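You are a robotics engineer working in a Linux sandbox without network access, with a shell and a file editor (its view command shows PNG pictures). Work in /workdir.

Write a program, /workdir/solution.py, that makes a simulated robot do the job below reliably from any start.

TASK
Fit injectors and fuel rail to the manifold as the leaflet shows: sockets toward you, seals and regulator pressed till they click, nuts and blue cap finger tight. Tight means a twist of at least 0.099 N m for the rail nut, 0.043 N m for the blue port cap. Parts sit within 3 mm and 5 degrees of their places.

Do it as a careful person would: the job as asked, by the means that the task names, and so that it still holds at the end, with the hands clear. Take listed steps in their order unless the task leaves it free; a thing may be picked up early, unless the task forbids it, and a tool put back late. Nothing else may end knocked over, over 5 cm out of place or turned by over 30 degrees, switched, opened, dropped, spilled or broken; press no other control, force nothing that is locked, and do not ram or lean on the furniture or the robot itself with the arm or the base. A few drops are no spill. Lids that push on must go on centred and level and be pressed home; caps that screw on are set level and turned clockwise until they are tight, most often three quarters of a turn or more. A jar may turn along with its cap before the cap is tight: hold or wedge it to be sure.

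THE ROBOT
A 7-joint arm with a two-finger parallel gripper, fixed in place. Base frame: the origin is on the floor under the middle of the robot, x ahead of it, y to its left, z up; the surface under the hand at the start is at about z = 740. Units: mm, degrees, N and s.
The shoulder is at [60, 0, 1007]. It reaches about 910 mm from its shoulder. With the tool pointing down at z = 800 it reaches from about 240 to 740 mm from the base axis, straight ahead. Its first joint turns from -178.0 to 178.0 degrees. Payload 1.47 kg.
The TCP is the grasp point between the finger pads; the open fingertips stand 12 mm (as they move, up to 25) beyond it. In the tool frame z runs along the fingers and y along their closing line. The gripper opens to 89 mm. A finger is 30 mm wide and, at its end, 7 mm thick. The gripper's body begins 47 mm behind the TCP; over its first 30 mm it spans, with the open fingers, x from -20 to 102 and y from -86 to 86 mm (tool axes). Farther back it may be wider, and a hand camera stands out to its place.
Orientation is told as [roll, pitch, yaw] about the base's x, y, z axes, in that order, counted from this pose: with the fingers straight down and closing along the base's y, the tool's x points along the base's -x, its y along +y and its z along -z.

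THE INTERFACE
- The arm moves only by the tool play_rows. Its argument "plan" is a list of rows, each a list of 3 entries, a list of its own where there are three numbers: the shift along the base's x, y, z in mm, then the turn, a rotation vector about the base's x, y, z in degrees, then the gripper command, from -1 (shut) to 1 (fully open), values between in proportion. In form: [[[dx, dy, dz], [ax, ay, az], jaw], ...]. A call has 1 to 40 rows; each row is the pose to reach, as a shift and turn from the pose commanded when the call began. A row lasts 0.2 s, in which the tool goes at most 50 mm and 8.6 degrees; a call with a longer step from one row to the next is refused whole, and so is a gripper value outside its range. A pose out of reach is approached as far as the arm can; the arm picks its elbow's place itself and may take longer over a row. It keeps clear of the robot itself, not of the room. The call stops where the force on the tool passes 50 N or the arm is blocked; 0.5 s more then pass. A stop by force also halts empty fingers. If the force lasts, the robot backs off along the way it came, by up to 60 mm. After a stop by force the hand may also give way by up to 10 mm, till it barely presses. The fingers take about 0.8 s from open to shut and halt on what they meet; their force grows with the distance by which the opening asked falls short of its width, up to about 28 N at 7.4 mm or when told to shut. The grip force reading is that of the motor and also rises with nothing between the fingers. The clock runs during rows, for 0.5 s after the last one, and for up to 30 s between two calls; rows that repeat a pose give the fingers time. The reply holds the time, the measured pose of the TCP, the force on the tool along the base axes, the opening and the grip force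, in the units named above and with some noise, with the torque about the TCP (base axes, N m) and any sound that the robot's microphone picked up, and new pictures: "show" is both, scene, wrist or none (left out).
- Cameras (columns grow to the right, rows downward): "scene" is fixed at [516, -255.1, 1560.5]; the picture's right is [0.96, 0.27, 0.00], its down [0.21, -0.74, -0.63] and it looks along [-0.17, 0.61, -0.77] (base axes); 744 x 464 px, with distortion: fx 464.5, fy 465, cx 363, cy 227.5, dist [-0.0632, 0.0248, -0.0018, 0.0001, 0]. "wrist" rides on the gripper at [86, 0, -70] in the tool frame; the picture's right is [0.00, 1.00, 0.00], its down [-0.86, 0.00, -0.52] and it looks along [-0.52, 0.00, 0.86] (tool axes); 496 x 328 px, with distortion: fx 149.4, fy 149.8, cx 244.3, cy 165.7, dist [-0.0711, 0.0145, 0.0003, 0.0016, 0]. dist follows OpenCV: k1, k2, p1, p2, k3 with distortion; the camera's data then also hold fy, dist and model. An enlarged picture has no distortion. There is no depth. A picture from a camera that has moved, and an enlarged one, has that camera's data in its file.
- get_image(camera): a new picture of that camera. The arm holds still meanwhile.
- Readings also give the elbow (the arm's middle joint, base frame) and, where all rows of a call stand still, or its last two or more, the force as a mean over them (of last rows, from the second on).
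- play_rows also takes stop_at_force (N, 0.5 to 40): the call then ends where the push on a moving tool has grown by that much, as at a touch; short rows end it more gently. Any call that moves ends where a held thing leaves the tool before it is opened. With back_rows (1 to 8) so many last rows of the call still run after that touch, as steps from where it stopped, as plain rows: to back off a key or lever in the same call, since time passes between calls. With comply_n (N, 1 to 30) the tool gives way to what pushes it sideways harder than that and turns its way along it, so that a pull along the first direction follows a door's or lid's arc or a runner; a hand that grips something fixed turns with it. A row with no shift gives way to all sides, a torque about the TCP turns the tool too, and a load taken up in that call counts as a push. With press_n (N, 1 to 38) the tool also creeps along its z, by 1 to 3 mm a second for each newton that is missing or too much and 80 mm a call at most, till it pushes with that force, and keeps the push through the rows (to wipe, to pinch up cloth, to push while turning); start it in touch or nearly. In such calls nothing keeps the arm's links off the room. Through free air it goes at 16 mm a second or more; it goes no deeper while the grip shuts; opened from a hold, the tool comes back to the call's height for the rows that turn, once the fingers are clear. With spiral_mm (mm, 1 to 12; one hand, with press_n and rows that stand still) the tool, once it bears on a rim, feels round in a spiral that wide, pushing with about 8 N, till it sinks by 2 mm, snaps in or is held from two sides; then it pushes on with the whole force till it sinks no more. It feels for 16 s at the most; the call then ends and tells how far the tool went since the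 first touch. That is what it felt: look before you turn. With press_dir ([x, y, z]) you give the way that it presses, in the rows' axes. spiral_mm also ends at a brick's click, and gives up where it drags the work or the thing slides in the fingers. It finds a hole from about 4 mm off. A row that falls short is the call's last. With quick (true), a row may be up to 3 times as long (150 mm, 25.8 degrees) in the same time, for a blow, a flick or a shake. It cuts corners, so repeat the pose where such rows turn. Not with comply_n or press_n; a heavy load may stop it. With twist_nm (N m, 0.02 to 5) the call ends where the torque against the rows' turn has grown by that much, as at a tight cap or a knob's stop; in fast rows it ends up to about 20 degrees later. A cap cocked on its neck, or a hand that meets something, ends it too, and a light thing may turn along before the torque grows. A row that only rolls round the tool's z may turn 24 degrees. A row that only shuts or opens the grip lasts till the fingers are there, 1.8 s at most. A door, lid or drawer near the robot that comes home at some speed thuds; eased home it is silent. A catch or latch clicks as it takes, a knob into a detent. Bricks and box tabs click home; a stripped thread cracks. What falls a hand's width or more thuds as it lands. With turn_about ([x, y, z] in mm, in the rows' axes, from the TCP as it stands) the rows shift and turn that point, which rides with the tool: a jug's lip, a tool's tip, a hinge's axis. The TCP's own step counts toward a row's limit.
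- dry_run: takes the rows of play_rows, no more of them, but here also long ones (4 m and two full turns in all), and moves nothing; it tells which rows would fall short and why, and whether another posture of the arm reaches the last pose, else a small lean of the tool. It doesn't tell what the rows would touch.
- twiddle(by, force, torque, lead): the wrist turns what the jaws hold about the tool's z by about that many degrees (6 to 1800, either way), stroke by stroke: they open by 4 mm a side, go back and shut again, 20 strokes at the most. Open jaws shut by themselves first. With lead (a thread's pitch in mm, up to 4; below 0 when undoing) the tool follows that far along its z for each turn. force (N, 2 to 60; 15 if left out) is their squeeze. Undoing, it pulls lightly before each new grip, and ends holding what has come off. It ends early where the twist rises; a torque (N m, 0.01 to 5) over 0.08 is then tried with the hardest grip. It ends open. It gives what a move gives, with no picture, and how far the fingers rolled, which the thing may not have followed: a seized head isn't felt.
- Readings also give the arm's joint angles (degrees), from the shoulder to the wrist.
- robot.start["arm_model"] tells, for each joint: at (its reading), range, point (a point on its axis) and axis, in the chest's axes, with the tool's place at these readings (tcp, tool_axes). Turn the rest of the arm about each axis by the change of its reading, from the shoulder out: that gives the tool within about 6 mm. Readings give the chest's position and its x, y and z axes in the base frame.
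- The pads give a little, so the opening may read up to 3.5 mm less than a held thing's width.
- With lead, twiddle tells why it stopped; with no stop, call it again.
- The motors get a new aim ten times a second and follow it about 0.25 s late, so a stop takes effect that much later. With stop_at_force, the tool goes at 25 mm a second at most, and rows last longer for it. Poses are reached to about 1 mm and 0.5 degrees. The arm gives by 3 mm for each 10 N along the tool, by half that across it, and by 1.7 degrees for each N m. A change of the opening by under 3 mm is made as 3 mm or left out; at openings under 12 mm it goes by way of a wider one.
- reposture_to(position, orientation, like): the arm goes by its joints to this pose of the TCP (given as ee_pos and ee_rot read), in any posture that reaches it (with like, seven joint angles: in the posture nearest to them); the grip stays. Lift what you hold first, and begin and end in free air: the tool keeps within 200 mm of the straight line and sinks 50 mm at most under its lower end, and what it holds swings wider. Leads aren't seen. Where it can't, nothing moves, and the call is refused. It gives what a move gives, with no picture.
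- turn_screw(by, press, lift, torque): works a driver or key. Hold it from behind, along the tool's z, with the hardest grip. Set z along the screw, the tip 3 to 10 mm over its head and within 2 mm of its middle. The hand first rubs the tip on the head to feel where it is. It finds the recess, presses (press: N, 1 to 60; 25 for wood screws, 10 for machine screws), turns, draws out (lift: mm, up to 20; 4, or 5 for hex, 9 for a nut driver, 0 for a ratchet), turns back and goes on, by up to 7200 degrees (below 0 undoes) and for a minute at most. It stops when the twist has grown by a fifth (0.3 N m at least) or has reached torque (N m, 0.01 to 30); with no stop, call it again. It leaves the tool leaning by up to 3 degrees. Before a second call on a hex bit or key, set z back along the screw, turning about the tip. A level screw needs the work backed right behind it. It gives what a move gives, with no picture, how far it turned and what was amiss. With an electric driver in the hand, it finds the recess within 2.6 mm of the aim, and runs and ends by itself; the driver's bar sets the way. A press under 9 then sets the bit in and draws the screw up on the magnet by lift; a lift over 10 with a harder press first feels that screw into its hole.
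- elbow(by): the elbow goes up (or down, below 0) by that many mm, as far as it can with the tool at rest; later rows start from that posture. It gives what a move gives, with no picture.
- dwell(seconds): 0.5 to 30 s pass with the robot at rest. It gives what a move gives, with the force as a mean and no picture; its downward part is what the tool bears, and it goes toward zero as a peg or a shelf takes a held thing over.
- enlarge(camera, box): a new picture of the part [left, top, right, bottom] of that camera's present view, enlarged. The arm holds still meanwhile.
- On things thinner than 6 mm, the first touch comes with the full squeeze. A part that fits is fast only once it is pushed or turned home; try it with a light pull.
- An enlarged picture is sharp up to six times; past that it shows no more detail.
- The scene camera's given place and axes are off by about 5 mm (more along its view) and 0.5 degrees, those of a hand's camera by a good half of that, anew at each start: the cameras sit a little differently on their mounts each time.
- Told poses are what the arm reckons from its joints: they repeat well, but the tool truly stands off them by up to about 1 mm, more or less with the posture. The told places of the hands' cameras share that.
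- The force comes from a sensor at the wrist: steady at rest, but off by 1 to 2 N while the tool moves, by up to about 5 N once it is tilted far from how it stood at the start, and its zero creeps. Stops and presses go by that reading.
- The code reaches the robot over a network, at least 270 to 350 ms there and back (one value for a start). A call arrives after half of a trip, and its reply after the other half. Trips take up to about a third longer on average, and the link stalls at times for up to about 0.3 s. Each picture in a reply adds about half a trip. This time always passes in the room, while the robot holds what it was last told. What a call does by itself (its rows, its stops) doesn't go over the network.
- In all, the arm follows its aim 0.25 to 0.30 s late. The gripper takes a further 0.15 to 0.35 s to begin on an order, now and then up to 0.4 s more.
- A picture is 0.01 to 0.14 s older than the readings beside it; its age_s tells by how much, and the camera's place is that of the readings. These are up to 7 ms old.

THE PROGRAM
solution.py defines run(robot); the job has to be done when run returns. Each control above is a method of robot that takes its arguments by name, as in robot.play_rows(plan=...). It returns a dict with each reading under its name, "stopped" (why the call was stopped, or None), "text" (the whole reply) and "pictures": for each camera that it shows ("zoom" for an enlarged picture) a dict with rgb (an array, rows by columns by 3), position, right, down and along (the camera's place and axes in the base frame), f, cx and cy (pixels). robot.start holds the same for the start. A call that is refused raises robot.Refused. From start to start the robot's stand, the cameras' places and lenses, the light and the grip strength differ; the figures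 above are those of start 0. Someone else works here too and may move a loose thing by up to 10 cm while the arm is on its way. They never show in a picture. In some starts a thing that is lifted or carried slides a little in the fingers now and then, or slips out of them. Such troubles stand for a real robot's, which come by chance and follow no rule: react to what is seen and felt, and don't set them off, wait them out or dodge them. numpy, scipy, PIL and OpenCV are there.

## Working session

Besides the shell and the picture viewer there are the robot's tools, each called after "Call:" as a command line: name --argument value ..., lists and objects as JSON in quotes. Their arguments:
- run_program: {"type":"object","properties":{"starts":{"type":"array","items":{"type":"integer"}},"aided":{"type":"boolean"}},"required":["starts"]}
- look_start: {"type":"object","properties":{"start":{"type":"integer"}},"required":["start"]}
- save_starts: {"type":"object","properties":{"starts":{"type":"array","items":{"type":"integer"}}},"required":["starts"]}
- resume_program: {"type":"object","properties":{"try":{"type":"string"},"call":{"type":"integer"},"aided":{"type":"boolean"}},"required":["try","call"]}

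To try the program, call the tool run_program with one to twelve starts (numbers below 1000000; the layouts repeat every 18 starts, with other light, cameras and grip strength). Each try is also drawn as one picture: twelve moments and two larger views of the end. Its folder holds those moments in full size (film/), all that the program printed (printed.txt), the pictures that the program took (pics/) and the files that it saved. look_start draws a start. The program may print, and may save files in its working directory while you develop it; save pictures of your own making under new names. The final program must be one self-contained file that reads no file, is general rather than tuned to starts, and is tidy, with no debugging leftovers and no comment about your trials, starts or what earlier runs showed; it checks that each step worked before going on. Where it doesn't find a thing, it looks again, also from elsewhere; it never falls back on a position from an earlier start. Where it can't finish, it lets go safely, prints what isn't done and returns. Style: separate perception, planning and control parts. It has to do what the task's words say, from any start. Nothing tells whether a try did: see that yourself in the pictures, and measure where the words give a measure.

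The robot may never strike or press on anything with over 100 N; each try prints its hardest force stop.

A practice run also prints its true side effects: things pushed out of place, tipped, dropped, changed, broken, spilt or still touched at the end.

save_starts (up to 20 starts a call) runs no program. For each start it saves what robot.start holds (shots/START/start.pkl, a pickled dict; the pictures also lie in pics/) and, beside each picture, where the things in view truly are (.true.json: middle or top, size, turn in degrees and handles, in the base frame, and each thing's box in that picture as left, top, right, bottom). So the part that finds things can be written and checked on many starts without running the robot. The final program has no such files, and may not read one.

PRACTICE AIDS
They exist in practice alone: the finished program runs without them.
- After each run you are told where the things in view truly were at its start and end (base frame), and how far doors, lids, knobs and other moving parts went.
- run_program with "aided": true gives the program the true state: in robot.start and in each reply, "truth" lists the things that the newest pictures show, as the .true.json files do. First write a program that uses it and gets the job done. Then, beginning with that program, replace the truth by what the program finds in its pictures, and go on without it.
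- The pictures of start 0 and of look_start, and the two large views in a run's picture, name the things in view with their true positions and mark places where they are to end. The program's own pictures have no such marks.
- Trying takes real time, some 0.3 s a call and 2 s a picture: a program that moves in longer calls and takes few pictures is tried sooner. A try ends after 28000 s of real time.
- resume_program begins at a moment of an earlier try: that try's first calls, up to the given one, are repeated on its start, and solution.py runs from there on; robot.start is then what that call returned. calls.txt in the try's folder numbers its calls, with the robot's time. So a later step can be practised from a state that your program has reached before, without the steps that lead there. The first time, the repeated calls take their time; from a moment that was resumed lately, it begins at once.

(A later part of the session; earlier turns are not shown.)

```bash
cd /workdir && cat src/60_fitter.py
```

```text
class Fitter:
    """Works through the leaflet's steps, checking each."""

    TRIES = 8
    SEATING_FORCE, PRESSING_FORCE = 9.0, 45.0
    LOOKOUT = (0, -70, 280)
    # Where the camera is calibrated from: heading, distance, pitch and roll of the tool, and its shift.
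    CALIBRATION_VIEWS = [
        (90, 200, 0, 0, (0, -90, 0)), (90, 200, 0, 0, (-100, -50, 0)), (90, 200, 0, 0, (100, -50, 0)),
        (90, 220, 0, 0, (0, 0, 0)), (180, 220, 0, 0, (0, 0, 0)), (180, 80, 0, 0, (0, 0, 0)),
        (90, 80, 0, 0, (0, 0, 0)), (0, 80, 0, 0, (0, 0, 0)), (0, 145, 0, 20, (0, 0, 0)),
        (0, 145, 0, -20, (0, 0, 0)), (0, 145, 22, 0, (0, 0, 0)), (0, 220, 0, 0, (0, 0, 0)),
    ]
    # Rounds of the search for loose parts: the tool's place and heading, and the middles of the patches looked at.
    SEARCH_ROUNDS = [
        [((230, -60, 260), 90, [(230, 0)]), ((0, -60, 260), 90, [(0, 0)]), ((-230, -60, 260), 90, [(-230, 0)])],
        [((-330, -90, 260), 90, [(-500, -30), (-340, -270)]), ((0, -90, 260), 90, [(0, -270)]),
         ((330, -90, 260), 90, [(500, -30), (340, -270)])],
        [((200, 0, 260), 0, [(260, 140), (200, -80)]), ((-200, -20, 260), 180, [(-260, 140), (-200, -80)])],
    ]

    def __init__(self, robot):
        self.arm = Arm(robot)
        self.eyes = Eyes(self.arm)
        self.bench = None
        self.targets = {}
        self.load = self.load_origin = None

    # ---------------------------------------------------------------- getting about

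    @property
    def points(self):
        return hand_points(self.arm.opening, self.load)

    def facing_kit(self, place, heading=90.0):
        return Pose(self.bench.manifold @ place, tool_axes(self.bench.manifold.heading + heading))

    def travel(self, goal):
        self.arm.move(*self.bench.route(self.arm.goal, goal, self.points))

    def withdraw(self):
        self.arm.move(self.bench.lifted(self.arm.goal, self.points), step=15.0)

    # ---------------------------------------------------------------- finding things

    def find_manifold(self):
        rough, score = find_kit(View(self.arm.robot.start["pictures"]["scene"]))
        self.bench = Bench(rough)
        self.arm.swing_to(self.facing_kit(self.LOOKOUT))
        self.arm.set_opening(20)
        view = self.eyes.close_up(rough @ [(x, 0, SEAT_TOP) for x in SEAT_XS], 60)
        sighting = find_seat_row(view, rough)
        if sighting.support < 0.5:
            raise Mishap("the manifold is not found")
        self.bench.manifold = sighting.pose
        self.eyes.grey = grey_of(view, sighting.pose)
        return sighting

    def calibrate(self):
        """Finds how the hand camera truly sits, by looking at one seat from all round."""
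        seat, views = self.bench.manifold @ Pose.of(SEAT_XS[-1], 0, SEAT_TOP), []
        for heading, distance, pitch, roll, shift in self.CALIBRATION_VIEWS:
            axes = tool_axes(seat.heading + heading, pitch, roll)
            tool = Pose(seat @ shift - distance * axes[:, 2], axes)
            if in_reach(tool):
                self.arm.move(tool)
                views.append(self.eyes.close_up(seat.place, 32))
        self.eyes.mount, place, count = calibrate_mount(views, seat)
        if count < 8:
            raise Mishap("the seat is not seen clearly enough to calibrate the camera")
        self.bench.manifold = self.bench.manifold.shifted(place - seat.place)
        self.travel(self.facing_kit(self.LOOKOUT))
        view = self.eyes.close_up(self.bench.manifold @ [(x, 0, SEAT_TOP) for x in SEAT_XS], 25)
        self.bench.manifold = locate(view, SEAT_ROW, [self.bench.manifold], (5, 5, 0), (3, 3, 0, 0, 0, 2)).pose
        return count, self.eyes.mount.place

    def survey(self):
        """Looks the board over for the loose parts, and farther afield while any is missing."""
        bench, candidates = self.bench, []
        for stations in self.SEARCH_ROUNDS:
            for place, heading, patches in stations:
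                self.travel(leaned_into_reach(self.facing_kit(place, heading)))
                for patch in patches:
                    middle = bench.manifold @ Pose.of(*patch)
                    view = self.eyes.close_up(middle @ [(x, y, 0) for x in (-180, 180) for y in (-155, 155)])
                    blocked = screen_of(bench.blocks(FIXTURES, bench.fitted.values()), 1.5)
                    candidates += [(Thing(part, sighting.pose), sighting.evidence) for part in bench.wanted
                                   for sighting in find_loose(view, middle, part, bench.manifold, blocked)]
            if bench.take_stock(candidates):
                break
        return bench.loose

    def look_twice(self, points, axes, height=30.0, margin=10.0):
        """Close views of the points from two sides."""
        views, top = [], np.append(points[:, :2].mean(0), points[:, 2].max())
        for station in self.bench.stations(top, axes, self.points, height):
            self.travel(station)
            views.append(self.eyes.close_up(points, margin))
        return views

    def measure_slot(self, slot):
        """Where the part is to end, from the landmarks round its place."""
        manifold, places = self.bench.manifold, []
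        for mark in slot.marks:
            guess, blocked = manifold @ Pose(mark), self.bench.screen()
            views = self.look_twice(guess @ circle(15, 12 * (slot.part is INJECTOR), 8)[0], tool_axes(manifold.heading + 90))
            rough = locate(views[0], slot.landmark, [guess], (6, 6, 0), blocked=blocked)
            sighting = refine(views, slot.landmark, rough.pose, (3, 3, 2, 0, 0, 0), blocked)
            if sighting.support < LEAST_SUPPORT:
                raise Mishap(f"the place for {slot.name} is not seen")
            places.append(manifold.inverse() @ sighting.pose.place)
        shift, span = np.mean(places, 0) - np.mean(slot.marks, 0), places[-1] - places[0]
        return manifold @ Pose.of(*(slot.home + shift), rz=np.degrees(np.arctan2(span[1], span[0])))

    def examine(self, thing, axes, afresh=False, tilts=False):
        """A close measure of a thing near its known pose; `afresh`, it may rest there in any way."""
        part, manifold, blocked = thing.part, self.bench.manifold, self.bench.screen(thing)
        if part is RAIL:
            views = self.look_twice(thing.skin, tool_axes(manifold.heading + 90), 90.0)
        else:
            views = self.look_twice(thing.skin, axes)
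        if afresh:
            rough = identify(views[0], part, thing.face, manifold, blocked)
        else:
            guesses = [thing.pose @ Pose.of(rz=angle) for angle in (part.reposes[0].turns if part is NUT else [0])]
            rough = locate(views[0], part.shape, guesses, (6, 6, 0), (3, 3, 0, 0, 0, 10 * bool(part.grip_turns)), blocked)
        tilt = 3 * (tilts or rough.pose.lean > 1)
        return refine(views, part.shape, rough.pose, (3, 3, 2, tilt, tilt, 5 * bool(part.grip_turns)), blocked)

    def check_load(self):
        """Makes sure that the part is still held, and notes how it has slid."""
        load, skin = self.load, self.load.skin
        if self.arm.opening > load.part.width / 2:
            view = self.eyes.close_up(self.arm.pose @ skin[(skin[:, 0] > -25) & (skin[:, 0] < 105)], 6)
            sighting = locate_load(view, self.arm.pose, load.part, load.pose, self.arm.opening)
            if sighting.support > LEAST_SUPPORT:
                before, load.pose = load.pose, sighting.pose
                return load.pose.place - before.place, turn_between(before.axes, load.pose.axes), self.arm.opening, sighting
            if not load.part.soft:
                return sighting
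        self.load = None
        raise Mishap(f"the {load.part.name} has slipped out of the fingers")

    def inspect(self, slot, height):
        """Makes sure by a close look that the part sits at this height over its target, else counts it loose."""
        thing, place = self.bench.fitted[slot], self.targets[slot].raised(height)
        thing.pose = place
        sighting = self.examine(thing, tool_axes(self.bench.manifold.heading + 90), tilts=True)
        off = place.inverse() @ sighting.pose
        turned = abs(off.heading) * thing.part.keyed
        if sighting.support < LEAST_SUPPORT or np.hypot(*off.place[:2]) > 1.5 or abs(off.place[2]) > 1.8 or max(off.lean, turned) > 6:
            print("OFF", slot.name, off.place, off.lean, off.heading, sighting.support)
        return off.place, off.lean, off.heading, sighting.support

    # ---------------------------------------------------------------- handling parts

    def pick_up(self, slot):
        part, bench, upright = slot.part, self.bench, isinstance(slot.fastening, Thread)
        thing = bench.choose(part)
        self.arm.set_opening(approach_opening(part))
        axes = tool_axes(*bench.plan_grip(thing, upright)) if thing.upright else self.facing_kit((0, 0, 0)).axes
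        sighting = self.examine(thing, axes, afresh=True)
        if sighting.support < LEAST_SUPPORT:
            bench.refute(thing)
            raise Mishap(f"the {part.name} is not where it was seen")
        thing.pose = sighting.pose
        if not thing.upright:
            bench.refute(thing)
            raise Mishap(f"the {part.name} has tumbled")
        heading, pitch = bench.plan_grip(thing, upright)
        grip = grip_pose(thing, heading, pitch)
        self.travel(bench.lifted(grip, self.points))
        if self.arm.touch(grip, step=5.0):
            raise Mishap(f"the fingers met something over the {part.name}")
        self.arm.set_opening(part.width - 4 if part.soft else 0)
        if not -4.5 < self.arm.opening - part.width < 2.5:
            self.arm.set_opening(approach_opening(part))
            raise Mishap(f"the fingers missed the {part.name}")
        bench.loose.remove(thing)
        if not part.keyed:
            thing.pose = Pose(thing.pose.place, turn((heading - 90) * UP))
        held = self.arm.pose.inverse() @ thing.pose
        self.load, self.load_origin = Thing(part, held.shifted((0, -held.place[1], 0))), thing.pose
        self.arm.move(self.arm.goal.raised(20), step=6.0)
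        return self.load.pose

    def lower(self, rest, entry):
        """Brings the held part to rest at this pose; it starts to go on `entry` above it. Gives how high it stays."""
        self.travel((rest @ self.load.pose.inverse()).raised(entry + 16))
        self.check_load()
        tool = rest @ self.load.pose.inverse()
        self.arm.move(tool.raised(entry + 4), step=6.0)
        if not self.arm.feel_down(tool.raised(-8), self.SEATING_FORCE):
            raise Mishap(f"the {self.load.part.name} finds nothing to rest on")
        return (self.arm.pose @ self.load.pose).place - rest.place

    def set_in(self, slot):
        rest = self.bench.plan_setting(self.targets[slot].raised(slot.rest), self.load)
        for _ in range(2):
            if self.lower(rest, slot.entry - slot.rest)[2] < 2.4:
                return
        raise Mishap(f"{slot.name} does not go in")

    def let_go(self):
        """Opens the fingers, and gives the thing as it was left."""
        thing = Thing(self.load.part, self.arm.pose @ self.load.pose)
        self.arm.set_opening(approach_opening(thing.part))
        self.load = None
        return thing

    def put_back(self):
        self.lower(self.load_origin, 20.0)
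        self.bench.loose.append(self.let_go())
        self.withdraw()

    def press_home(self, slot):
        snap, thing = slot.fastening, self.bench.fitted[slot]
        self.arm.set_opening(snap.opening)
        tool = self.bench.plan_upright(thing.pose @ (snap.height * UP), snap.opening, thing)
        self.travel(tool.raised(6))
        if not self.arm.touch(tool.raised(-8)):
            raise Mishap(f"{slot.name} is not felt in its place")
        first = self.arm.pose.place - tool.place
        if "snap" not in self.arm.sounds:
            self.arm.push(self.PRESSING_FORCE)
        result = first, self.arm.pose.place - tool.place
        self.arm.move(tool.raised(8), step=5.0)
        if "snap" not in self.arm.sounds:
            raise Mishap(f"{slot.name} does not click")
        return result

    def screw_home(self, slot):
        thread, turned = slot.fastening, 0.0
        start = self.arm.goal
        for _ in range(8):
            angle, tight = self.arm.twiddle(720, thread)
            turned += angle
            if tight:
                return turned, self.arm.pose.place - start.place
            self.arm.move(start.raised(-min(thread.pitch * turned / 360, slot.rest)), step=5.0)
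        raise Mishap(f"{slot.name} does not go tight")

    # ---------------------------------------------------------------- the job

    def recover(self):
        self.withdraw()
        if self.load:
            try:
                return self.put_back()
            except Mishap:
                self.withdraw()
        self.survey()

    def place(self, slot):
        self.targets[slot] = self.measure_slot(slot)
        self.pick_up(slot)
        self.arm.sounds = ""
        self.set_in(slot)
        if isinstance(slot.fastening, Thread):
            self.screw_home(slot)
        self.bench.fitted[slot] = self.let_go()
        self.withdraw()

    def fit(self, slot):
        if slot not in self.bench.fitted:
            self.place(slot)
        if isinstance(slot.fastening, Snap) and "snap" not in self.arm.sounds:
            self.inspect(slot, slot.rest)
            self.press_home(slot)
        self.inspect(slot, 0)

    def retry(self, step, *arguments):
        for tries_left in reversed(range(self.TRIES)):
            try:
                return step(*arguments)
            except Mishap:
                if not tries_left:
                    raise
                self.recover()

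    def work(self):
        self.find_manifold()
        self.calibrate()
        self.survey()
        for slot in SLOTS:
            self.retry(self.fit, slot)


def run(robot):
    fitter = Fitter(robot)
    try:
        fitter.work()
    except Mishap as mishap:
        print("Not done:", mishap)
```

Call:
run_program --starts '[18,19,20,21,22,23,24,25,26,27]' --aided true

```text
start 18: the program ran to its end; ended at 1604 s after 564 calls; force stops 0; side effects: none; picture: runs/020_start18/film.png
truly, at the start (base frame, mm): yellow injector middle [233.0, 475.0, 790.0], turned -61.0 degrees; yellow injector middle [277.0, 499.0, 790.0], turned -61.0 degrees; yellow injector middle [321.0, 524.0, 790.0], turned -61.0 degrees; yellow injector middle [365.0, 548.0, 790.0], turned -61.0 degrees; rail spacer middle [553.0, 116.0, 769.0], turned -61.0 degrees; rail spacer middle [597.0, 140.0, 769.0], turned -61.0 degrees; red fuel rail middle [342.0, 233.0, 777.0], turned -61.0 degrees; black injector seal middle [267.0, 429.0, 760.0], turned -61.0 degrees; black injector seal middle [311.0, 453.0, 760.0], turned -61.0 degrees; black injector seal middle [354.0, 477.0, 760.0], turned -61.0 degrees; black injector seal middle [398.0, 501.0, 760.0], turned -61.0 degrees; rail nut middle [467.0, 66.0, 759.0], turned -61.0 degrees; rail nut middle [511.0, 90.0, 759.0], turned -61.0 degrees; pressure regulator middle [603.0, 78.0, 780.0], turned -61.0 degrees; blue port cap middle [522.0, 38.0, 761.0], turned -61.0 degrees
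truly, at the end (base frame, mm): yellow injector middle [344.0, 379.0, 842.0], turned -61.0 degrees; yellow injector middle [385.0, 305.0, 842.0], turned -61.0 degrees; yellow injector middle [425.0, 232.0, 842.0], turned -61.0 degrees; yellow injector middle [466.0, 158.0, 842.0], turned -61.0 degrees; rail spacer middle [394.0, 358.0, 875.0], turned 59.0 degrees; rail spacer middle [475.0, 211.0, 875.0], turned -16.0 degrees; red fuel rail middle [422.0, 277.0, 886.0], turned -61.0 degrees; black injector seal middle [350.0, 382.0, 818.0], turned -151.0 degrees; black injector seal middle [391.0, 308.0, 818.0], turned -136.0 degrees; black injector seal middle [431.0, 235.0, 818.0], turned -165.0 degrees; black injector seal middle [472.0, 161.0, 818.0], turned -136.0 degrees; rail nut middle [474.0, 211.0, 900.0], turned 50.0 degrees; rail nut middle [393.0, 358.0, 900.0], turned 49.0 degrees; pressure regulator middle [477.0, 152.0, 920.0], turned -61.0 degrees; blue port cap middle [346.0, 390.0, 907.0], turned 6.0 degrees; inlet manifold middle [437.0, 286.0, 830.0], turned -61.0 degrees
OFF seal 1 [-0.85  1.55  1.1 ] 5.240908074184816 0.11881176692262596 0.6189555125725339

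start 19: the program ran to its end; ended at 1521 s after 531 calls; force stops 0; side effects: none; picture: runs/020_start19/film.png
truly, at the start (base frame, mm): yellow injector middle [466.0, 136.0, 790.0], turned -106.0 degrees; yellow injector middle [514.0, 122.0, 790.0], turned -106.0 degrees; yellow injector middle [562.0, 108.0, 790.0], turned -106.0 degrees; yellow injector middle [610.0, 94.0, 790.0], turned -106.0 degrees; rail spacer middle [438.0, -344.0, 769.0], turned -106.0 degrees; rail spacer middle [486.0, -358.0, 769.0], turned -106.0 degrees; red fuel rail middle [371.0, -112.0, 777.0], turned -106.0 degrees; black injector seal middle [456.0, 79.0, 760.0], turned -106.0 degrees; black injector seal middle [504.0, 65.0, 760.0], turned -106.0 degrees; black injector seal middle [552.0, 51.0, 760.0], turned -106.0 degrees; black injector seal middle [601.0, 38.0, 760.0], turned -106.0 degrees; rail nut middle [342.0, -319.0, 759.0], turned -106.0 degrees; rail nut middle [390.0, -332.0, 759.0], turned -106.0 degrees; pressure regulator middle [447.0, -406.0, 780.0], turned -106.0 degrees; blue port cap middle [361.0, -377.0, 761.0], turned -106.0 degrees; inlet manifold middle [476.0, -142.0, 830.0], turned -106.0 degrees
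truly, at the end (base frame, mm): yellow injector middle [476.0, -11.0, 842.0], turned -106.0 degrees; yellow injector middle [452.0, -92.0, 842.0], turned -106.0 degrees; yellow injector middle [429.0, -172.0, 842.0], turned -106.0 degrees; yellow injector middle [406.0, -253.0, 842.0], turned -107.0 degrees; rail spacer middle [495.0, -61.0, 875.0], turned 14.0 degrees; rail spacer middle [449.0, -221.0, 875.0], turned -46.0 degrees; red fuel rail middle [459.0, -137.0, 886.0], turned -106.0 degrees; black injector seal middle [482.0, -13.0, 818.0], turned 164.0 degrees; black injector seal middle [459.0, -93.0, 818.0], turned 179.0 degrees; black injector seal middle [436.0, -174.0, 818.0], turned 149.0 degrees; black injector seal middle [412.0, -255.0, 818.0], turned 179.0 degrees; rail nut middle [449.0, -222.0, 900.0], turned 10.0 degrees; rail nut middle [495.0, -60.0, 900.0], turned 2.0 degrees; pressure regulator middle [410.0, -264.0, 920.0], turned -106.0 degrees; blue port cap middle [485.0, -3.0, 907.0], turned -54.0 degrees; inlet manifold middle [476.0, -142.0, 830.0], turned -106.0 degrees

start 20: the program ran to its end; ended at 1525 s after 565 calls; force stops 0; side effects: none; picture: runs/020_start20/film.png
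truly, at the start (base frame, mm): yellow injector middle [333.0, 475.0, 790.0], turned -61.0 degrees; yellow injector middle [377.0, 499.0, 790.0], turned -61.0 degrees; yellow injector middle [421.0, 524.0, 790.0], turned -61.0 degrees; yellow injector middle [465.0, 548.0, 790.0], turned -61.0 degrees; rail spacer middle [653.0, 116.0, 769.0], turned -61.0 degrees; rail spacer middle [697.0, 140.0, 769.0], turned -61.0 degrees; red fuel rail middle [442.0, 233.0, 777.0], turned -61.0 degrees; black injector seal middle [367.0, 429.0, 760.0], turned -61.0 degrees; black injector seal middle [411.0, 453.0, 760.0], turned -61.0 degrees; black injector seal middle [454.0, 477.0, 760.0], turned -61.0 degrees; black injector seal middle [498.0, 501.0, 760.0], turned -61.0 degrees; rail nut middle [567.0, 66.0, 759.0], turned -61.0 degrees; rail nut middle [611.0, 90.0, 759.0], turned -61.0 degrees; pressure regulator middle [703.0, 78.0, 780.0], turned -61.0 degrees; blue port cap middle [622.0, 38.0, 761.0], turned -61.0 degrees; inlet manifold middle [537.0, 286.0, 830.0], turned -61.0 degrees
truly, at the end (base frame, mm): yellow injector middle [444.0, 379.0, 842.0], turned -61.0 degrees; yellow injector middle [485.0, 305.0, 842.0], turned -61.0 degrees; yellow injector middle [526.0, 232.0, 842.0], turned -61.0 degrees; yellow injector middle [566.0, 158.0, 842.0], turned -61.0 degrees; rail spacer middle [493.0, 358.0, 875.0], turned 59.0 degrees; rail spacer middle [575.0, 211.0, 875.0], turned -16.0 degrees; red fuel rail middle [522.0, 277.0, 886.0], turned -61.0 degrees; black injector seal middle [450.0, 382.0, 818.0], turned -151.0 degrees; black injector seal middle [491.0, 308.0, 818.0], turned -136.0 degrees; black injector seal middle [531.0, 235.0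, 818.0], turned -168.0 degrees; black injector seal middle [572.0, 161.0, 818.0], turned -136.0 degrees; rail nut middle [574.0, 211.0, 900.0], turned 50.0 degrees; rail nut middle [493.0, 358.0, 900.0], turned 52.0 degrees; pressure regulator middle [577.0, 152.0, 920.0], turned -46.0 degrees; blue port cap middle [445.0, 391.0, 907.0], turned -9.0 degrees; inlet manifold middle [538.0, 286.0, 830.0], turned -61.0 degrees

start 21: the program ran to its end; ended at 1504 s after 538 calls; force stops 0; side effects: none; picture: runs/020_start21/film.png
truly, at the start (base frame, mm): yellow injector middle [333.0, 525.0, 790.0], turned -61.0 degrees; yellow injector middle [377.0, 549.0, 790.0], turned -61.0 degrees; yellow injector middle [421.0, 574.0, 790.0], turned -61.0 degrees; yellow injector middle [465.0, 598.0, 790.0], turned -61.0 degrees; rail spacer middle [654.0, 166.0, 769.0], turned -61.0 degrees; rail spacer middle [697.0, 190.0, 769.0], turned -61.0 degrees; red fuel rail middle [442.0, 283.0, 777.0], turned -61.0 degrees; black injector seal middle [367.0, 479.0, 760.0], turned -61.0 degrees; black injector seal middle [411.0, 503.0, 760.0], turned -61.0 degrees; black injector seal middle [454.0, 527.0, 760.0], turned -61.0 degrees; black injector seal middle [498.0, 551.0, 760.0], turned -61.0 degrees; rail nut middle [567.0, 116.0, 759.0], turned -61.0 degrees; rail nut middle [611.0, 140.0, 759.0], turned -61.0 degrees; pressure regulator middle [703.0, 128.0, 780.0], turned -61.0 degrees; blue port cap middle [622.0, 88.0, 761.0], turned -61.0 degrees; inlet manifold middle [537.0, 336.0, 830.0], turned -61.0 degrees
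truly, at the end (base frame, mm): yellow injector middle [444.0, 429.0, 842.0], turned -61.0 degrees; yellow injector middle [485.0, 355.0, 842.0], turned -61.0 degrees; yellow injector middle [525.0, 282.0, 842.0], turned -61.0 degrees; yellow injector middle [566.0, 208.0, 842.0], turned -61.0 degrees; rail spacer middle [492.0, 408.0, 875.0], turned 59.0 degrees; rail spacer middle [574.0, 261.0, 875.0], turned -16.0 degrees; red fuel rail middle [521.0, 327.0, 886.0], turned -61.0 degrees; black injector seal middle [450.0, 432.0, 818.0], turned -151.0 degrees; black injector seal middle [531.0, 285.0, 818.0], turned -167.0 degrees; black injector seal middle [572.0, 211.0, 818.0], turned -120.0 degrees; rail nut middle [574.0, 261.0, 900.0], turned 50.0 degrees; rail nut middle [493.0, 408.0, 900.0], turned 52.0 degrees; pressure regulator middle [576.0, 202.0, 920.0], turned -31.0 degrees; blue port cap middle [445.0, 441.0, 907.0], turned -23.0 degrees; inlet manifold middle [537.0, 336.0, 830.0], turned -61.0 degrees; fuel rail kit board middle [515.0, 324.0, 756.0], turned -61.0 degrees

start 22: the program ran to its end; ended at 1470 s after 518 calls; force stops 0; side effects: none; picture: runs/020_start22/film.png
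truly, at the start (base frame, mm): yellow injector middle [283.0, 475.0, 790.0], turned -61.0 degrees; yellow injector middle [327.0, 499.0, 790.0], turned -61.0 degrees; yellow injector middle [371.0, 524.0, 790.0], turned -61.0 degrees; yellow injector middle [415.0, 548.0, 790.0], turned -61.0 degrees; rail spacer middle [603.0, 116.0, 769.0], turned -61.0 degrees; rail spacer middle [647.0, 140.0, 769.0], turned -61.0 degrees; red fuel rail middle [391.0, 233.0, 777.0], turned -61.0 degrees; black injector seal middle [317.0, 429.0, 760.0], turned -61.0 degrees; black injector seal middle [361.0, 453.0, 760.0], turned -61.0 degrees; black injector seal middle [404.0, 477.0, 760.0], turned -61.0 degrees; black injector seal middle [448.0, 501.0, 760.0], turned -61.0 degrees; rail nut middle [517.0, 66.0, 759.0], turned -61.0 degrees; rail nut middle [561.0, 90.0, 759.0], turned -61.0 degrees; pressure regulator middle [653.0, 78.0, 780.0], turned -61.0 degrees; blue port cap middle [572.0, 38.0, 761.0], turned -61.0 degrees; inlet manifold middle [487.0, 286.0, 830.0], turned -61.0 degrees
truly, at the end (base frame, mm): yellow injector middle [395.0, 379.0, 842.0], turned -61.0 degrees; yellow injector middle [435.0, 306.0, 842.0], turned -61.0 degrees; yellow injector middle [476.0, 232.0, 842.0], turned -61.0 degrees; yellow injector middle [516.0, 158.0, 842.0], turned -61.0 degrees; rail spacer middle [444.0, 358.0, 875.0], turned 59.0 degrees; rail spacer middle [525.0, 212.0, 875.0], turned -16.0 degrees; red fuel rail middle [472.0, 277.0, 886.0], turned -61.0 degrees; black injector seal middle [400.0, 382.0, 818.0], turned -151.0 degrees; black injector seal middle [441.0, 309.0, 818.0], turned -136.0 degrees; black injector seal middle [481.0, 235.0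, 818.0], turned -166.0 degrees; black injector seal middle [522.0, 162.0, 818.0], turned -136.0 degrees; rail nut middle [443.0, 358.0, 900.0], turned 51.0 degrees; rail nut middle [524.0, 211.0, 900.0], turned 48.0 degrees; pressure regulator middle [527.0, 153.0, 920.0], turned -46.0 degrees; blue port cap middle [396.0, 391.0, 907.0], turned -7.0 degrees; inlet manifold middle [488.0, 286.0, 830.0], turned -61.0 degrees

start 23: the program ran to its end; ended at 1500 s after 526 calls; force stops 0; side effects: none; picture: runs/020_start23/film.png
truly, at the start (base frame, mm): yellow injector middle [233.0, 575.0, 790.0], turned -61.0 degrees; yellow injector middle [277.0, 599.0, 790.0], turned -61.0 degrees; yellow injector middle [321.0, 624.0, 790.0], turned -61.0 degrees; yellow injector middle [365.0, 648.0, 790.0], turned -61.0 degrees; rail spacer middle [553.0, 216.0, 769.0], turned -61.0 degrees; rail spacer middle [597.0, 240.0, 769.0], turned -61.0 degrees; red fuel rail middle [341.0, 333.0, 777.0], turned -61.0 degrees; black injector seal middle [267.0, 529.0, 760.0], turned -61.0 degrees; black injector seal middle [311.0, 553.0, 760.0], turned -61.0 degrees; black injector seal middle [354.0, 577.0, 760.0], turned -61.0 degrees; black injector seal middle [398.0, 601.0, 760.0], turned -61.0 degrees; rail nut middle [467.0, 166.0, 759.0], turned -61.0 degrees; rail nut middle [511.0, 190.0, 759.0], turned -61.0 degrees; pressure regulator middle [603.0, 178.0, 780.0], turned -61.0 degrees; blue port cap middle [522.0, 138.0, 761.0], turned -61.0 degrees; inlet manifold middle [437.0, 386.0, 830.0], turned -61.0 degrees
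truly, at the end (base frame, mm): yellow injector middle [344.0, 479.0, 842.0], turned -61.0 degrees; yellow injector middle [385.0, 405.0, 842.0], turned -61.0 degrees; yellow injector middle [425.0, 332.0, 842.0], turned -61.0 degrees; yellow injector middle [466.0, 258.0, 842.0], turned -61.0 degrees; rail spacer middle [394.0, 458.0, 875.0], turned 59.0 degrees; rail spacer middle [475.0, 311.0, 875.0], turned 44.0 degrees; red fuel rail middle [422.0, 377.0, 886.0], turned -61.0 degrees; black injector seal middle [350.0, 482.0, 818.0], turned -151.0 degrees; black injector seal middle [391.0, 409.0, 818.0], turned -136.0 degrees; black injector seal middle [431.0, 335.0, 818.0], turned -166.0 degrees; black injector seal middle [472.0, 261.0, 818.0], turned -137.0 degrees; rail nut middle [474.0, 311.0, 900.0], turned 54.0 degrees; rail nut middle [393.0, 458.0, 900.0], turned 82.0 degrees; pressure regulator middle [477.0, 253.0, 920.0], turned -31.0 degrees; blue port cap middle [345.0, 491.0, 907.0], turned -6.0 degrees; inlet manifold middle [437.0, 386.0, 830.0], turned -61.0 degrees

start 24: the program ran to its end; ended at 1595 s after 554 calls; force stops 0; side effects: none; picture: runs/020_start24/film.png
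truly, at the start (base frame, mm): yellow injector middle [334.0, 575.0, 790.0], turned -61.0 degrees; yellow injector middle [377.0, 599.0, 790.0], turned -61.0 degrees; yellow injector middle [421.0, 624.0, 790.0], turned -61.0 degrees; yellow injector middle [465.0, 648.0, 790.0], turned -61.0 degrees; rail spacer middle [654.0, 216.0, 769.0], turned -61.0 degrees; rail spacer middle [697.0, 240.0, 769.0], turned -61.0 degrees; red fuel rail middle [442.0, 333.0, 777.0], turned -61.0 degrees; black injector seal middle [367.0, 529.0, 760.0], turned -61.0 degrees; black injector seal middle [411.0, 553.0, 760.0], turned -61.0 degrees; black injector seal middle [454.0, 577.0, 760.0], turned -61.0 degrees; black injector seal middle [498.0, 601.0, 760.0], turned -61.0 degrees; rail nut middle [567.0, 166.0, 759.0], turned -61.0 degrees; rail nut middle [611.0, 190.0, 759.0], turned -61.0 degrees; pressure regulator middle [703.0, 178.0, 780.0], turned -61.0 degrees; blue port cap middle [622.0, 138.0, 761.0], turned -61.0 degrees; inlet manifold middle [537.0, 386.0, 830.0], turned -61.0 degrees
truly, at the end (base frame, mm): yellow injector middle [444.0, 479.0, 842.0], turned -61.0 degrees; yellow injector middle [485.0, 405.0, 842.0], turned -61.0 degrees; yellow injector middle [525.0, 332.0, 842.0], turned -61.0 degrees; yellow injector middle [566.0, 258.0, 842.0], turned -61.0 degrees; rail spacer middle [493.0, 458.0, 875.0], turned 59.0 degrees; rail spacer middle [575.0, 311.0, 875.0], turned 44.0 degrees; red fuel rail middle [521.0, 377.0, 886.0], turned -61.0 degrees; black injector seal middle [450.0, 482.0, 818.0], turned -151.0 degrees; black injector seal middle [491.0, 408.0, 818.0], turned -136.0 degrees; black injector seal middle [531.0, 335.0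, 818.0], turned -166.0 degrees; black injector seal middle [572.0, 261.0, 818.0], turned -121.0 degrees; rail nut middle [493.0, 458.0, 900.0], turned 51.0 degrees; rail nut middle [574.0, 311.0, 900.0], turned 49.0 degrees; pressure regulator middle [577.0, 253.0, 920.0], turned -27.0 degrees; blue port cap middle [445.0, 491.0, 907.0], turned -9.0 degrees; inlet manifold middle [537.0, 386.0, 830.0], turned -61.0 degrees

start 25: the program ran to its end; ended at 1482 s after 527 calls; force stops 1, the hardest at 50 N; side effects: none; picture: runs/020_start25/film.png
truly, at the start (base frame, mm): yellow injector middle [233.0, 475.0, 790.0], turned -61.0 degrees; yellow injector middle [277.0, 499.0, 790.0], turned -61.0 degrees; yellow injector middle [321.0, 524.0, 790.0], turned -61.0 degrees; yellow injector middle [365.0, 548.0, 790.0], turned -61.0 degrees; rail spacer middle [553.0, 116.0, 769.0], turned -61.0 degrees; rail spacer middle [597.0, 140.0, 769.0], turned -61.0 degrees; red fuel rail middle [342.0, 233.0, 777.0], turned -61.0 degrees; black injector seal middle [267.0, 429.0, 760.0], turned -61.0 degrees; black injector seal middle [311.0, 453.0, 760.0], turned -61.0 degrees; black injector seal middle [354.0, 477.0, 760.0], turned -61.0 degrees; black injector seal middle [398.0, 501.0, 760.0], turned -61.0 degrees; rail nut middle [467.0, 66.0, 759.0], turned -61.0 degrees; rail nut middle [511.0, 90.0, 759.0], turned -61.0 degrees; pressure regulator middle [603.0, 78.0, 780.0], turned -61.0 degrees; blue port cap middle [522.0, 38.0, 761.0], turned -61.0 degrees; inlet manifold middle [437.0, 286.0, 830.0], turned -61.0 degrees
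truly, at the end (base frame, mm): yellow injector middle [344.0, 379.0, 842.0], turned -62.0 degrees; yellow injector middle [384.0, 305.0, 842.0], turned -61.0 degrees; yellow injector middle [425.0, 232.0, 842.0], turned -62.0 degrees; yellow injector middle [466.0, 158.0, 842.0], turned -61.0 degrees; rail spacer middle [393.0, 357.0, 875.0], turned 59.0 degrees; rail spacer middle [475.0, 211.0, 875.0], turned 44.0 degrees; red fuel rail middle [421.0, 278.0, 886.0], turned -61.0 degrees; black injector seal middle [350.0, 382.0, 818.0], turned -151.0 degrees; black injector seal middle [390.0, 309.0, 818.0], turned -136.0 degrees; black injector seal middle [431.0, 235.0, 818.0], turned -167.0 degrees; black injector seal middle [472.0, 161.0, 818.0], turned -133.0 degrees; rail nut middle [474.0, 211.0, 900.0], turned 48.0 degrees; rail nut middle [393.0, 358.0, 900.0], turned 52.0 degrees; pressure regulator middle [477.0, 153.0, 920.0], turned -30.0 degrees; blue port cap middle [345.0, 391.0, 907.0], turned 6.0 degrees; inlet manifold middle [437.0, 286.0, 830.0], turned -61.0 degrees

start 26: the program ran to its end; ended at 1595 s after 564 calls; force stops 0; side effects: none; picture: runs/020_start26/film.png
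truly, at the start (base frame, mm): yellow injector middle [466.0, 136.0, 790.0], turned -106.0 degrees; yellow injector middle [514.0, 122.0, 790.0], turned -106.0 degrees; yellow injector middle [562.0, 108.0, 790.0], turned -106.0 degrees; yellow injector middle [610.0, 94.0, 790.0], turned -106.0 degrees; rail spacer middle [438.0, -344.0, 769.0], turned -106.0 degrees; rail spacer middle [486.0, -358.0, 769.0], turned -106.0 degrees; red fuel rail middle [371.0, -112.0, 777.0], turned -106.0 degrees; black injector seal middle [456.0, 79.0, 760.0], turned -106.0 degrees; black injector seal middle [504.0, 65.0, 760.0], turned -106.0 degrees; black injector seal middle [552.0, 51.0, 760.0], turned -106.0 degrees; black injector seal middle [601.0, 38.0, 760.0], turned -106.0 degrees; rail nut middle [342.0, -319.0, 759.0], turned -106.0 degrees; rail nut middle [390.0, -332.0, 759.0], turned -106.0 degrees; pressure regulator middle [447.0, -406.0, 780.0], turned -106.0 degrees; blue port cap middle [361.0, -377.0, 761.0], turned -106.0 degrees; inlet manifold middle [476.0, -142.0, 830.0], turned -106.0 degrees
truly, at the end (base frame, mm): yellow injector middle [476.0, -11.0, 842.0], turned -106.0 degrees; yellow injector middle [453.0, -91.0, 842.0], turned -106.0 degrees; yellow injector middle [429.0, -172.0, 842.0], turned -106.0 degrees; yellow injector middle [406.0, -253.0, 842.0], turned -106.0 degrees; rail spacer middle [496.0, -60.0, 875.0], turned 14.0 degrees; rail spacer middle [449.0, -222.0, 875.0], turned -32.0 degrees; red fuel rail middle [459.0, -137.0, 886.0], turned -106.0 degrees; black injector seal middle [482.0, -13.0, 818.0], turned 164.0 degrees; black injector seal middle [459.0, -93.0, 818.0], turned 179.0 degrees; black injector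 seal middle [436.0, -174.0, 818.0], turned 149.0 degrees; black injector seal middle [413.0, -255.0, 818.0], turned 178.0 degrees; rail nut middle [449.0, -222.0, 900.0], turned 6.0 degrees; rail nut middle [496.0, -60.0, 900.0], turned 6.0 degrees; pressure regulator middle [410.0, -264.0, 920.0], turned -106.0 degrees; blue port cap middle [485.0, -3.0, 907.0], turned -52.0 degrees; inlet manifold middle [476.0, -142.0, 830.0], turned -106.0 degrees

start 27: the program ran to its end; ended at 1515 s after 536 calls; force stops 0; side effects: none; picture: runs/020_start27/film.png
truly, at the start (base frame, mm): yellow injector middle [333.0, 475.0, 790.0], turned -61.0 degrees; yellow injector middle [377.0, 499.0, 790.0], turned -61.0 degrees; yellow injector middle [421.0, 524.0, 790.0], turned -61.0 degrees; yellow injector middle [465.0, 548.0, 790.0], turned -61.0 degrees; rail spacer middle [653.0, 116.0, 769.0], turned -61.0 degrees; rail spacer middle [697.0, 140.0, 769.0], turned -61.0 degrees; red fuel rail middle [442.0, 233.0, 777.0], turned -61.0 degrees; black injector seal middle [367.0, 429.0, 760.0], turned -61.0 degrees; black injector seal middle [411.0, 453.0, 760.0], turned -61.0 degrees; black injector seal middle [454.0, 477.0, 760.0], turned -61.0 degrees; black injector seal middle [498.0, 501.0, 760.0], turned -61.0 degrees; rail nut middle [567.0, 66.0, 759.0], turned -61.0 degrees; rail nut middle [611.0, 90.0, 759.0], turned -61.0 degrees; pressure regulator middle [703.0, 78.0, 780.0], turned -61.0 degrees; blue port cap middle [622.0, 38.0, 761.0], turned -61.0 degrees
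truly, at the end (base frame, mm): yellow injector middle [445.0, 379.0, 842.0], turned -61.0 degrees; yellow injector middle [485.0, 305.0, 842.0], turned -61.0 degrees; yellow injector middle [526.0, 232.0, 842.0], turned -61.0 degrees; yellow injector middle [566.0, 158.0, 842.0], turned -61.0 degrees; rail spacer middle [494.0, 358.0, 875.0], turned 59.0 degrees; rail spacer middle [575.0, 210.0, 875.0], turned -16.0 degrees; red fuel rail middle [522.0, 278.0, 886.0], turned -61.0 degrees; black injector seal middle [450.0, 382.0, 818.0], turned -151.0 degrees; black injector seal middle [491.0, 308.0, 818.0], turned -136.0 degrees; black injector seal middle [531.0, 235.0, 818.0], turned -166.0 degrees; black injector seal middle [572.0, 161.0, 818.0], turned -137.0 degrees; rail nut middle [574.0, 211.0, 900.0], turned 51.0 degrees; rail nut middle [493.0, 358.0, 900.0], turned 50.0 degrees; pressure regulator middle [577.0, 153.0, 920.0], turned -46.0 degrees; blue port cap middle [446.0, 391.0, 907.0], turned -9.0 degrees; inlet manifold middle [538.0, 286.0, 830.0], turned -61.0 degrees
```

```bash
cd /workdir
cp -r src dev/src_v2; grep -H -E "RAISED|!!" runs/020_start*/trace.txt | grep -v "heard: snap" | cut -c1-220
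```

```text
runs/020_start18/trace.txt:[49 132s] pick_up (seal 1) RAISED Mishap the fingers missed the seal
runs/020_start18/trace.txt:[441 1115s]  !! twiddle [] the twist at the wrist rose to the torque asked for
runs/020_start18/trace.txt:[455 1140s] pick_up (nut 2) RAISED Mishap the nut is not where it was seen
runs/020_start18/trace.txt:[488 1377s]  !! twiddle [] the twist at the wrist rose to the torque asked for
runs/020_start18/trace.txt:[558 1595s]  !! twiddle [] the twist at the wrist rose to the torque asked for
runs/020_start19/trace.txt:[410 1042s]  !! twiddle [] the twist at the wrist rose to the torque asked for
runs/020_start19/trace.txt:[424 1067s] pick_up (nut 2) RAISED Mishap the nut is not where it was seen
runs/020_start19/trace.txt:[457 1299s]  !! twiddle [] the twist at the wrist rose to the torque asked for
runs/020_start19/trace.txt:[525 1512s]  !! twiddle [] the twist at the wrist rose to the torque asked for
runs/020_start20/trace.txt:[440 1054s]  !! twiddle [] the twist at the wrist rose to the torque asked for
runs/020_start20/trace.txt:[454 1078s] pick_up (nut 2) RAISED Mishap the nut is not where it was seen
runs/020_start20/trace.txt:[489 1306s]  !! twiddle [] the twist at the wrist rose to the torque asked for
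runs/020_start20/trace.txt:[559 1516s]  !! twiddle [] the twist at the wrist rose to the torque asked for
runs/020_start21/trace.txt:[415 1023s]  !! twiddle [] the twist at the wrist rose to the torque asked for
runs/020_start21/trace.txt:[429 1049s] pick_up (nut 2) RAISED Mishap the nut is not where it was seen
runs/020_start21/trace.txt:[462 1280s]  !! twiddle [] the twist at the wrist rose to the torque asked for
runs/020_start21/trace.txt:[532 1495s]  !! twiddle [] the twist at the wrist rose to the torque asked for
runs/020_start22/trace.txt:[408 1036s]  !! twiddle [] the twist at the wrist rose to the torque asked for
runs/020_start22/trace.txt:[443 1247s]  !! twiddle [] the twist at the wrist rose to the torque asked for
runs/020_start22/trace.txt:[512 1461s]  !! twiddle [] the twist at the wrist rose to the torque asked for
runs/020_start23/trace.txt:[56 149s]   !! play_rows ['heard: pop'] 
runs/020_start23/trace.txt:[403 1011s]  !! twiddle [] the twist at the wrist rose to the torque asked for
runs/020_start23/trace.txt:[417 1036s] pick_up (nut 2) RAISED Mishap the nut is not where it was seen
runs/020_start23/trace.txt:[451 1275s]  !! twiddle [] the twist at the wrist rose to the torque asked for
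runs/020_start23/trace.txt:[520 1490s]  !! twiddle [] the twist at the wrist rose to the torque asked for
runs/020_start24/trace.txt:[47 133s] pick_up (seal 1) RAISED Mishap the fingers missed the seal
runs/020_start24/trace.txt:[446 1150s]  !! twiddle [] the twist at the wrist rose to the torque asked for
runs/020_start24/trace.txt:[478 1370s]  !! twiddle [] the twist at the wrist rose to the torque asked for
runs/020_start24/trace.txt:[548 1584s]  !! twiddle [] the twist at the wrist rose to the torque asked for
runs/020_start25/trace.txt:[186 399s]  !! play_rows [] stopped in row 7: the force on the tool passed its limit at 50 N (the readings are from after the stop); the commanded pose is now the measured one
runs/020_start25/trace.txt:[404 1003s]  !! twiddle [] the twist at the wrist rose to the torque asked for
runs/020_start25/trace.txt:[418 1028s] pick_up (nut 2) RAISED Mishap the nut is not where it was seen
runs/020_start25/trace.txt:[451 1259s]  !! twiddle [] the twist at the wrist rose to the torque asked for
runs/020_start25/trace.txt:[521 1472s]  !! twiddle [] the twist at the wrist rose to the torque asked for
runs/020_start26/trace.txt:[420 1055s]  !! twiddle [] the twist at the wrist rose to the torque asked for
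runs/020_start26/trace.txt:[434 1080s] pick_up (nut 2) RAISED Mishap the nut is not where it was seen
runs/020_start26/trace.txt:[453 1132s] pick_up (nut 2) RAISED Mishap the fingers missed the nut
runs/020_start26/trace.txt:[486 1366s]  !! twiddle [] the twist at the wrist rose to the torque asked for
runs/020_start26/trace.txt:[558 1586s]  !! twiddle [] the twist at the wrist rose to the torque asked for
runs/020_start27/trace.txt:[409 1022s]  !! twiddle [] the twist at the wrist rose to the torque asked for
runs/020_start27/trace.txt:[423 1047s] pick_up (nut 2) RAISED Mishap the nut is not where it was seen
runs/020_start27/trace.txt:[456 1283s]  !! twiddle [] the twist at the wrist rose to the torque asked for
runs/020_start27/trace.txt:[530 1506s]  !! twiddle [] the twist at the wrist rose to the torque asked for
```

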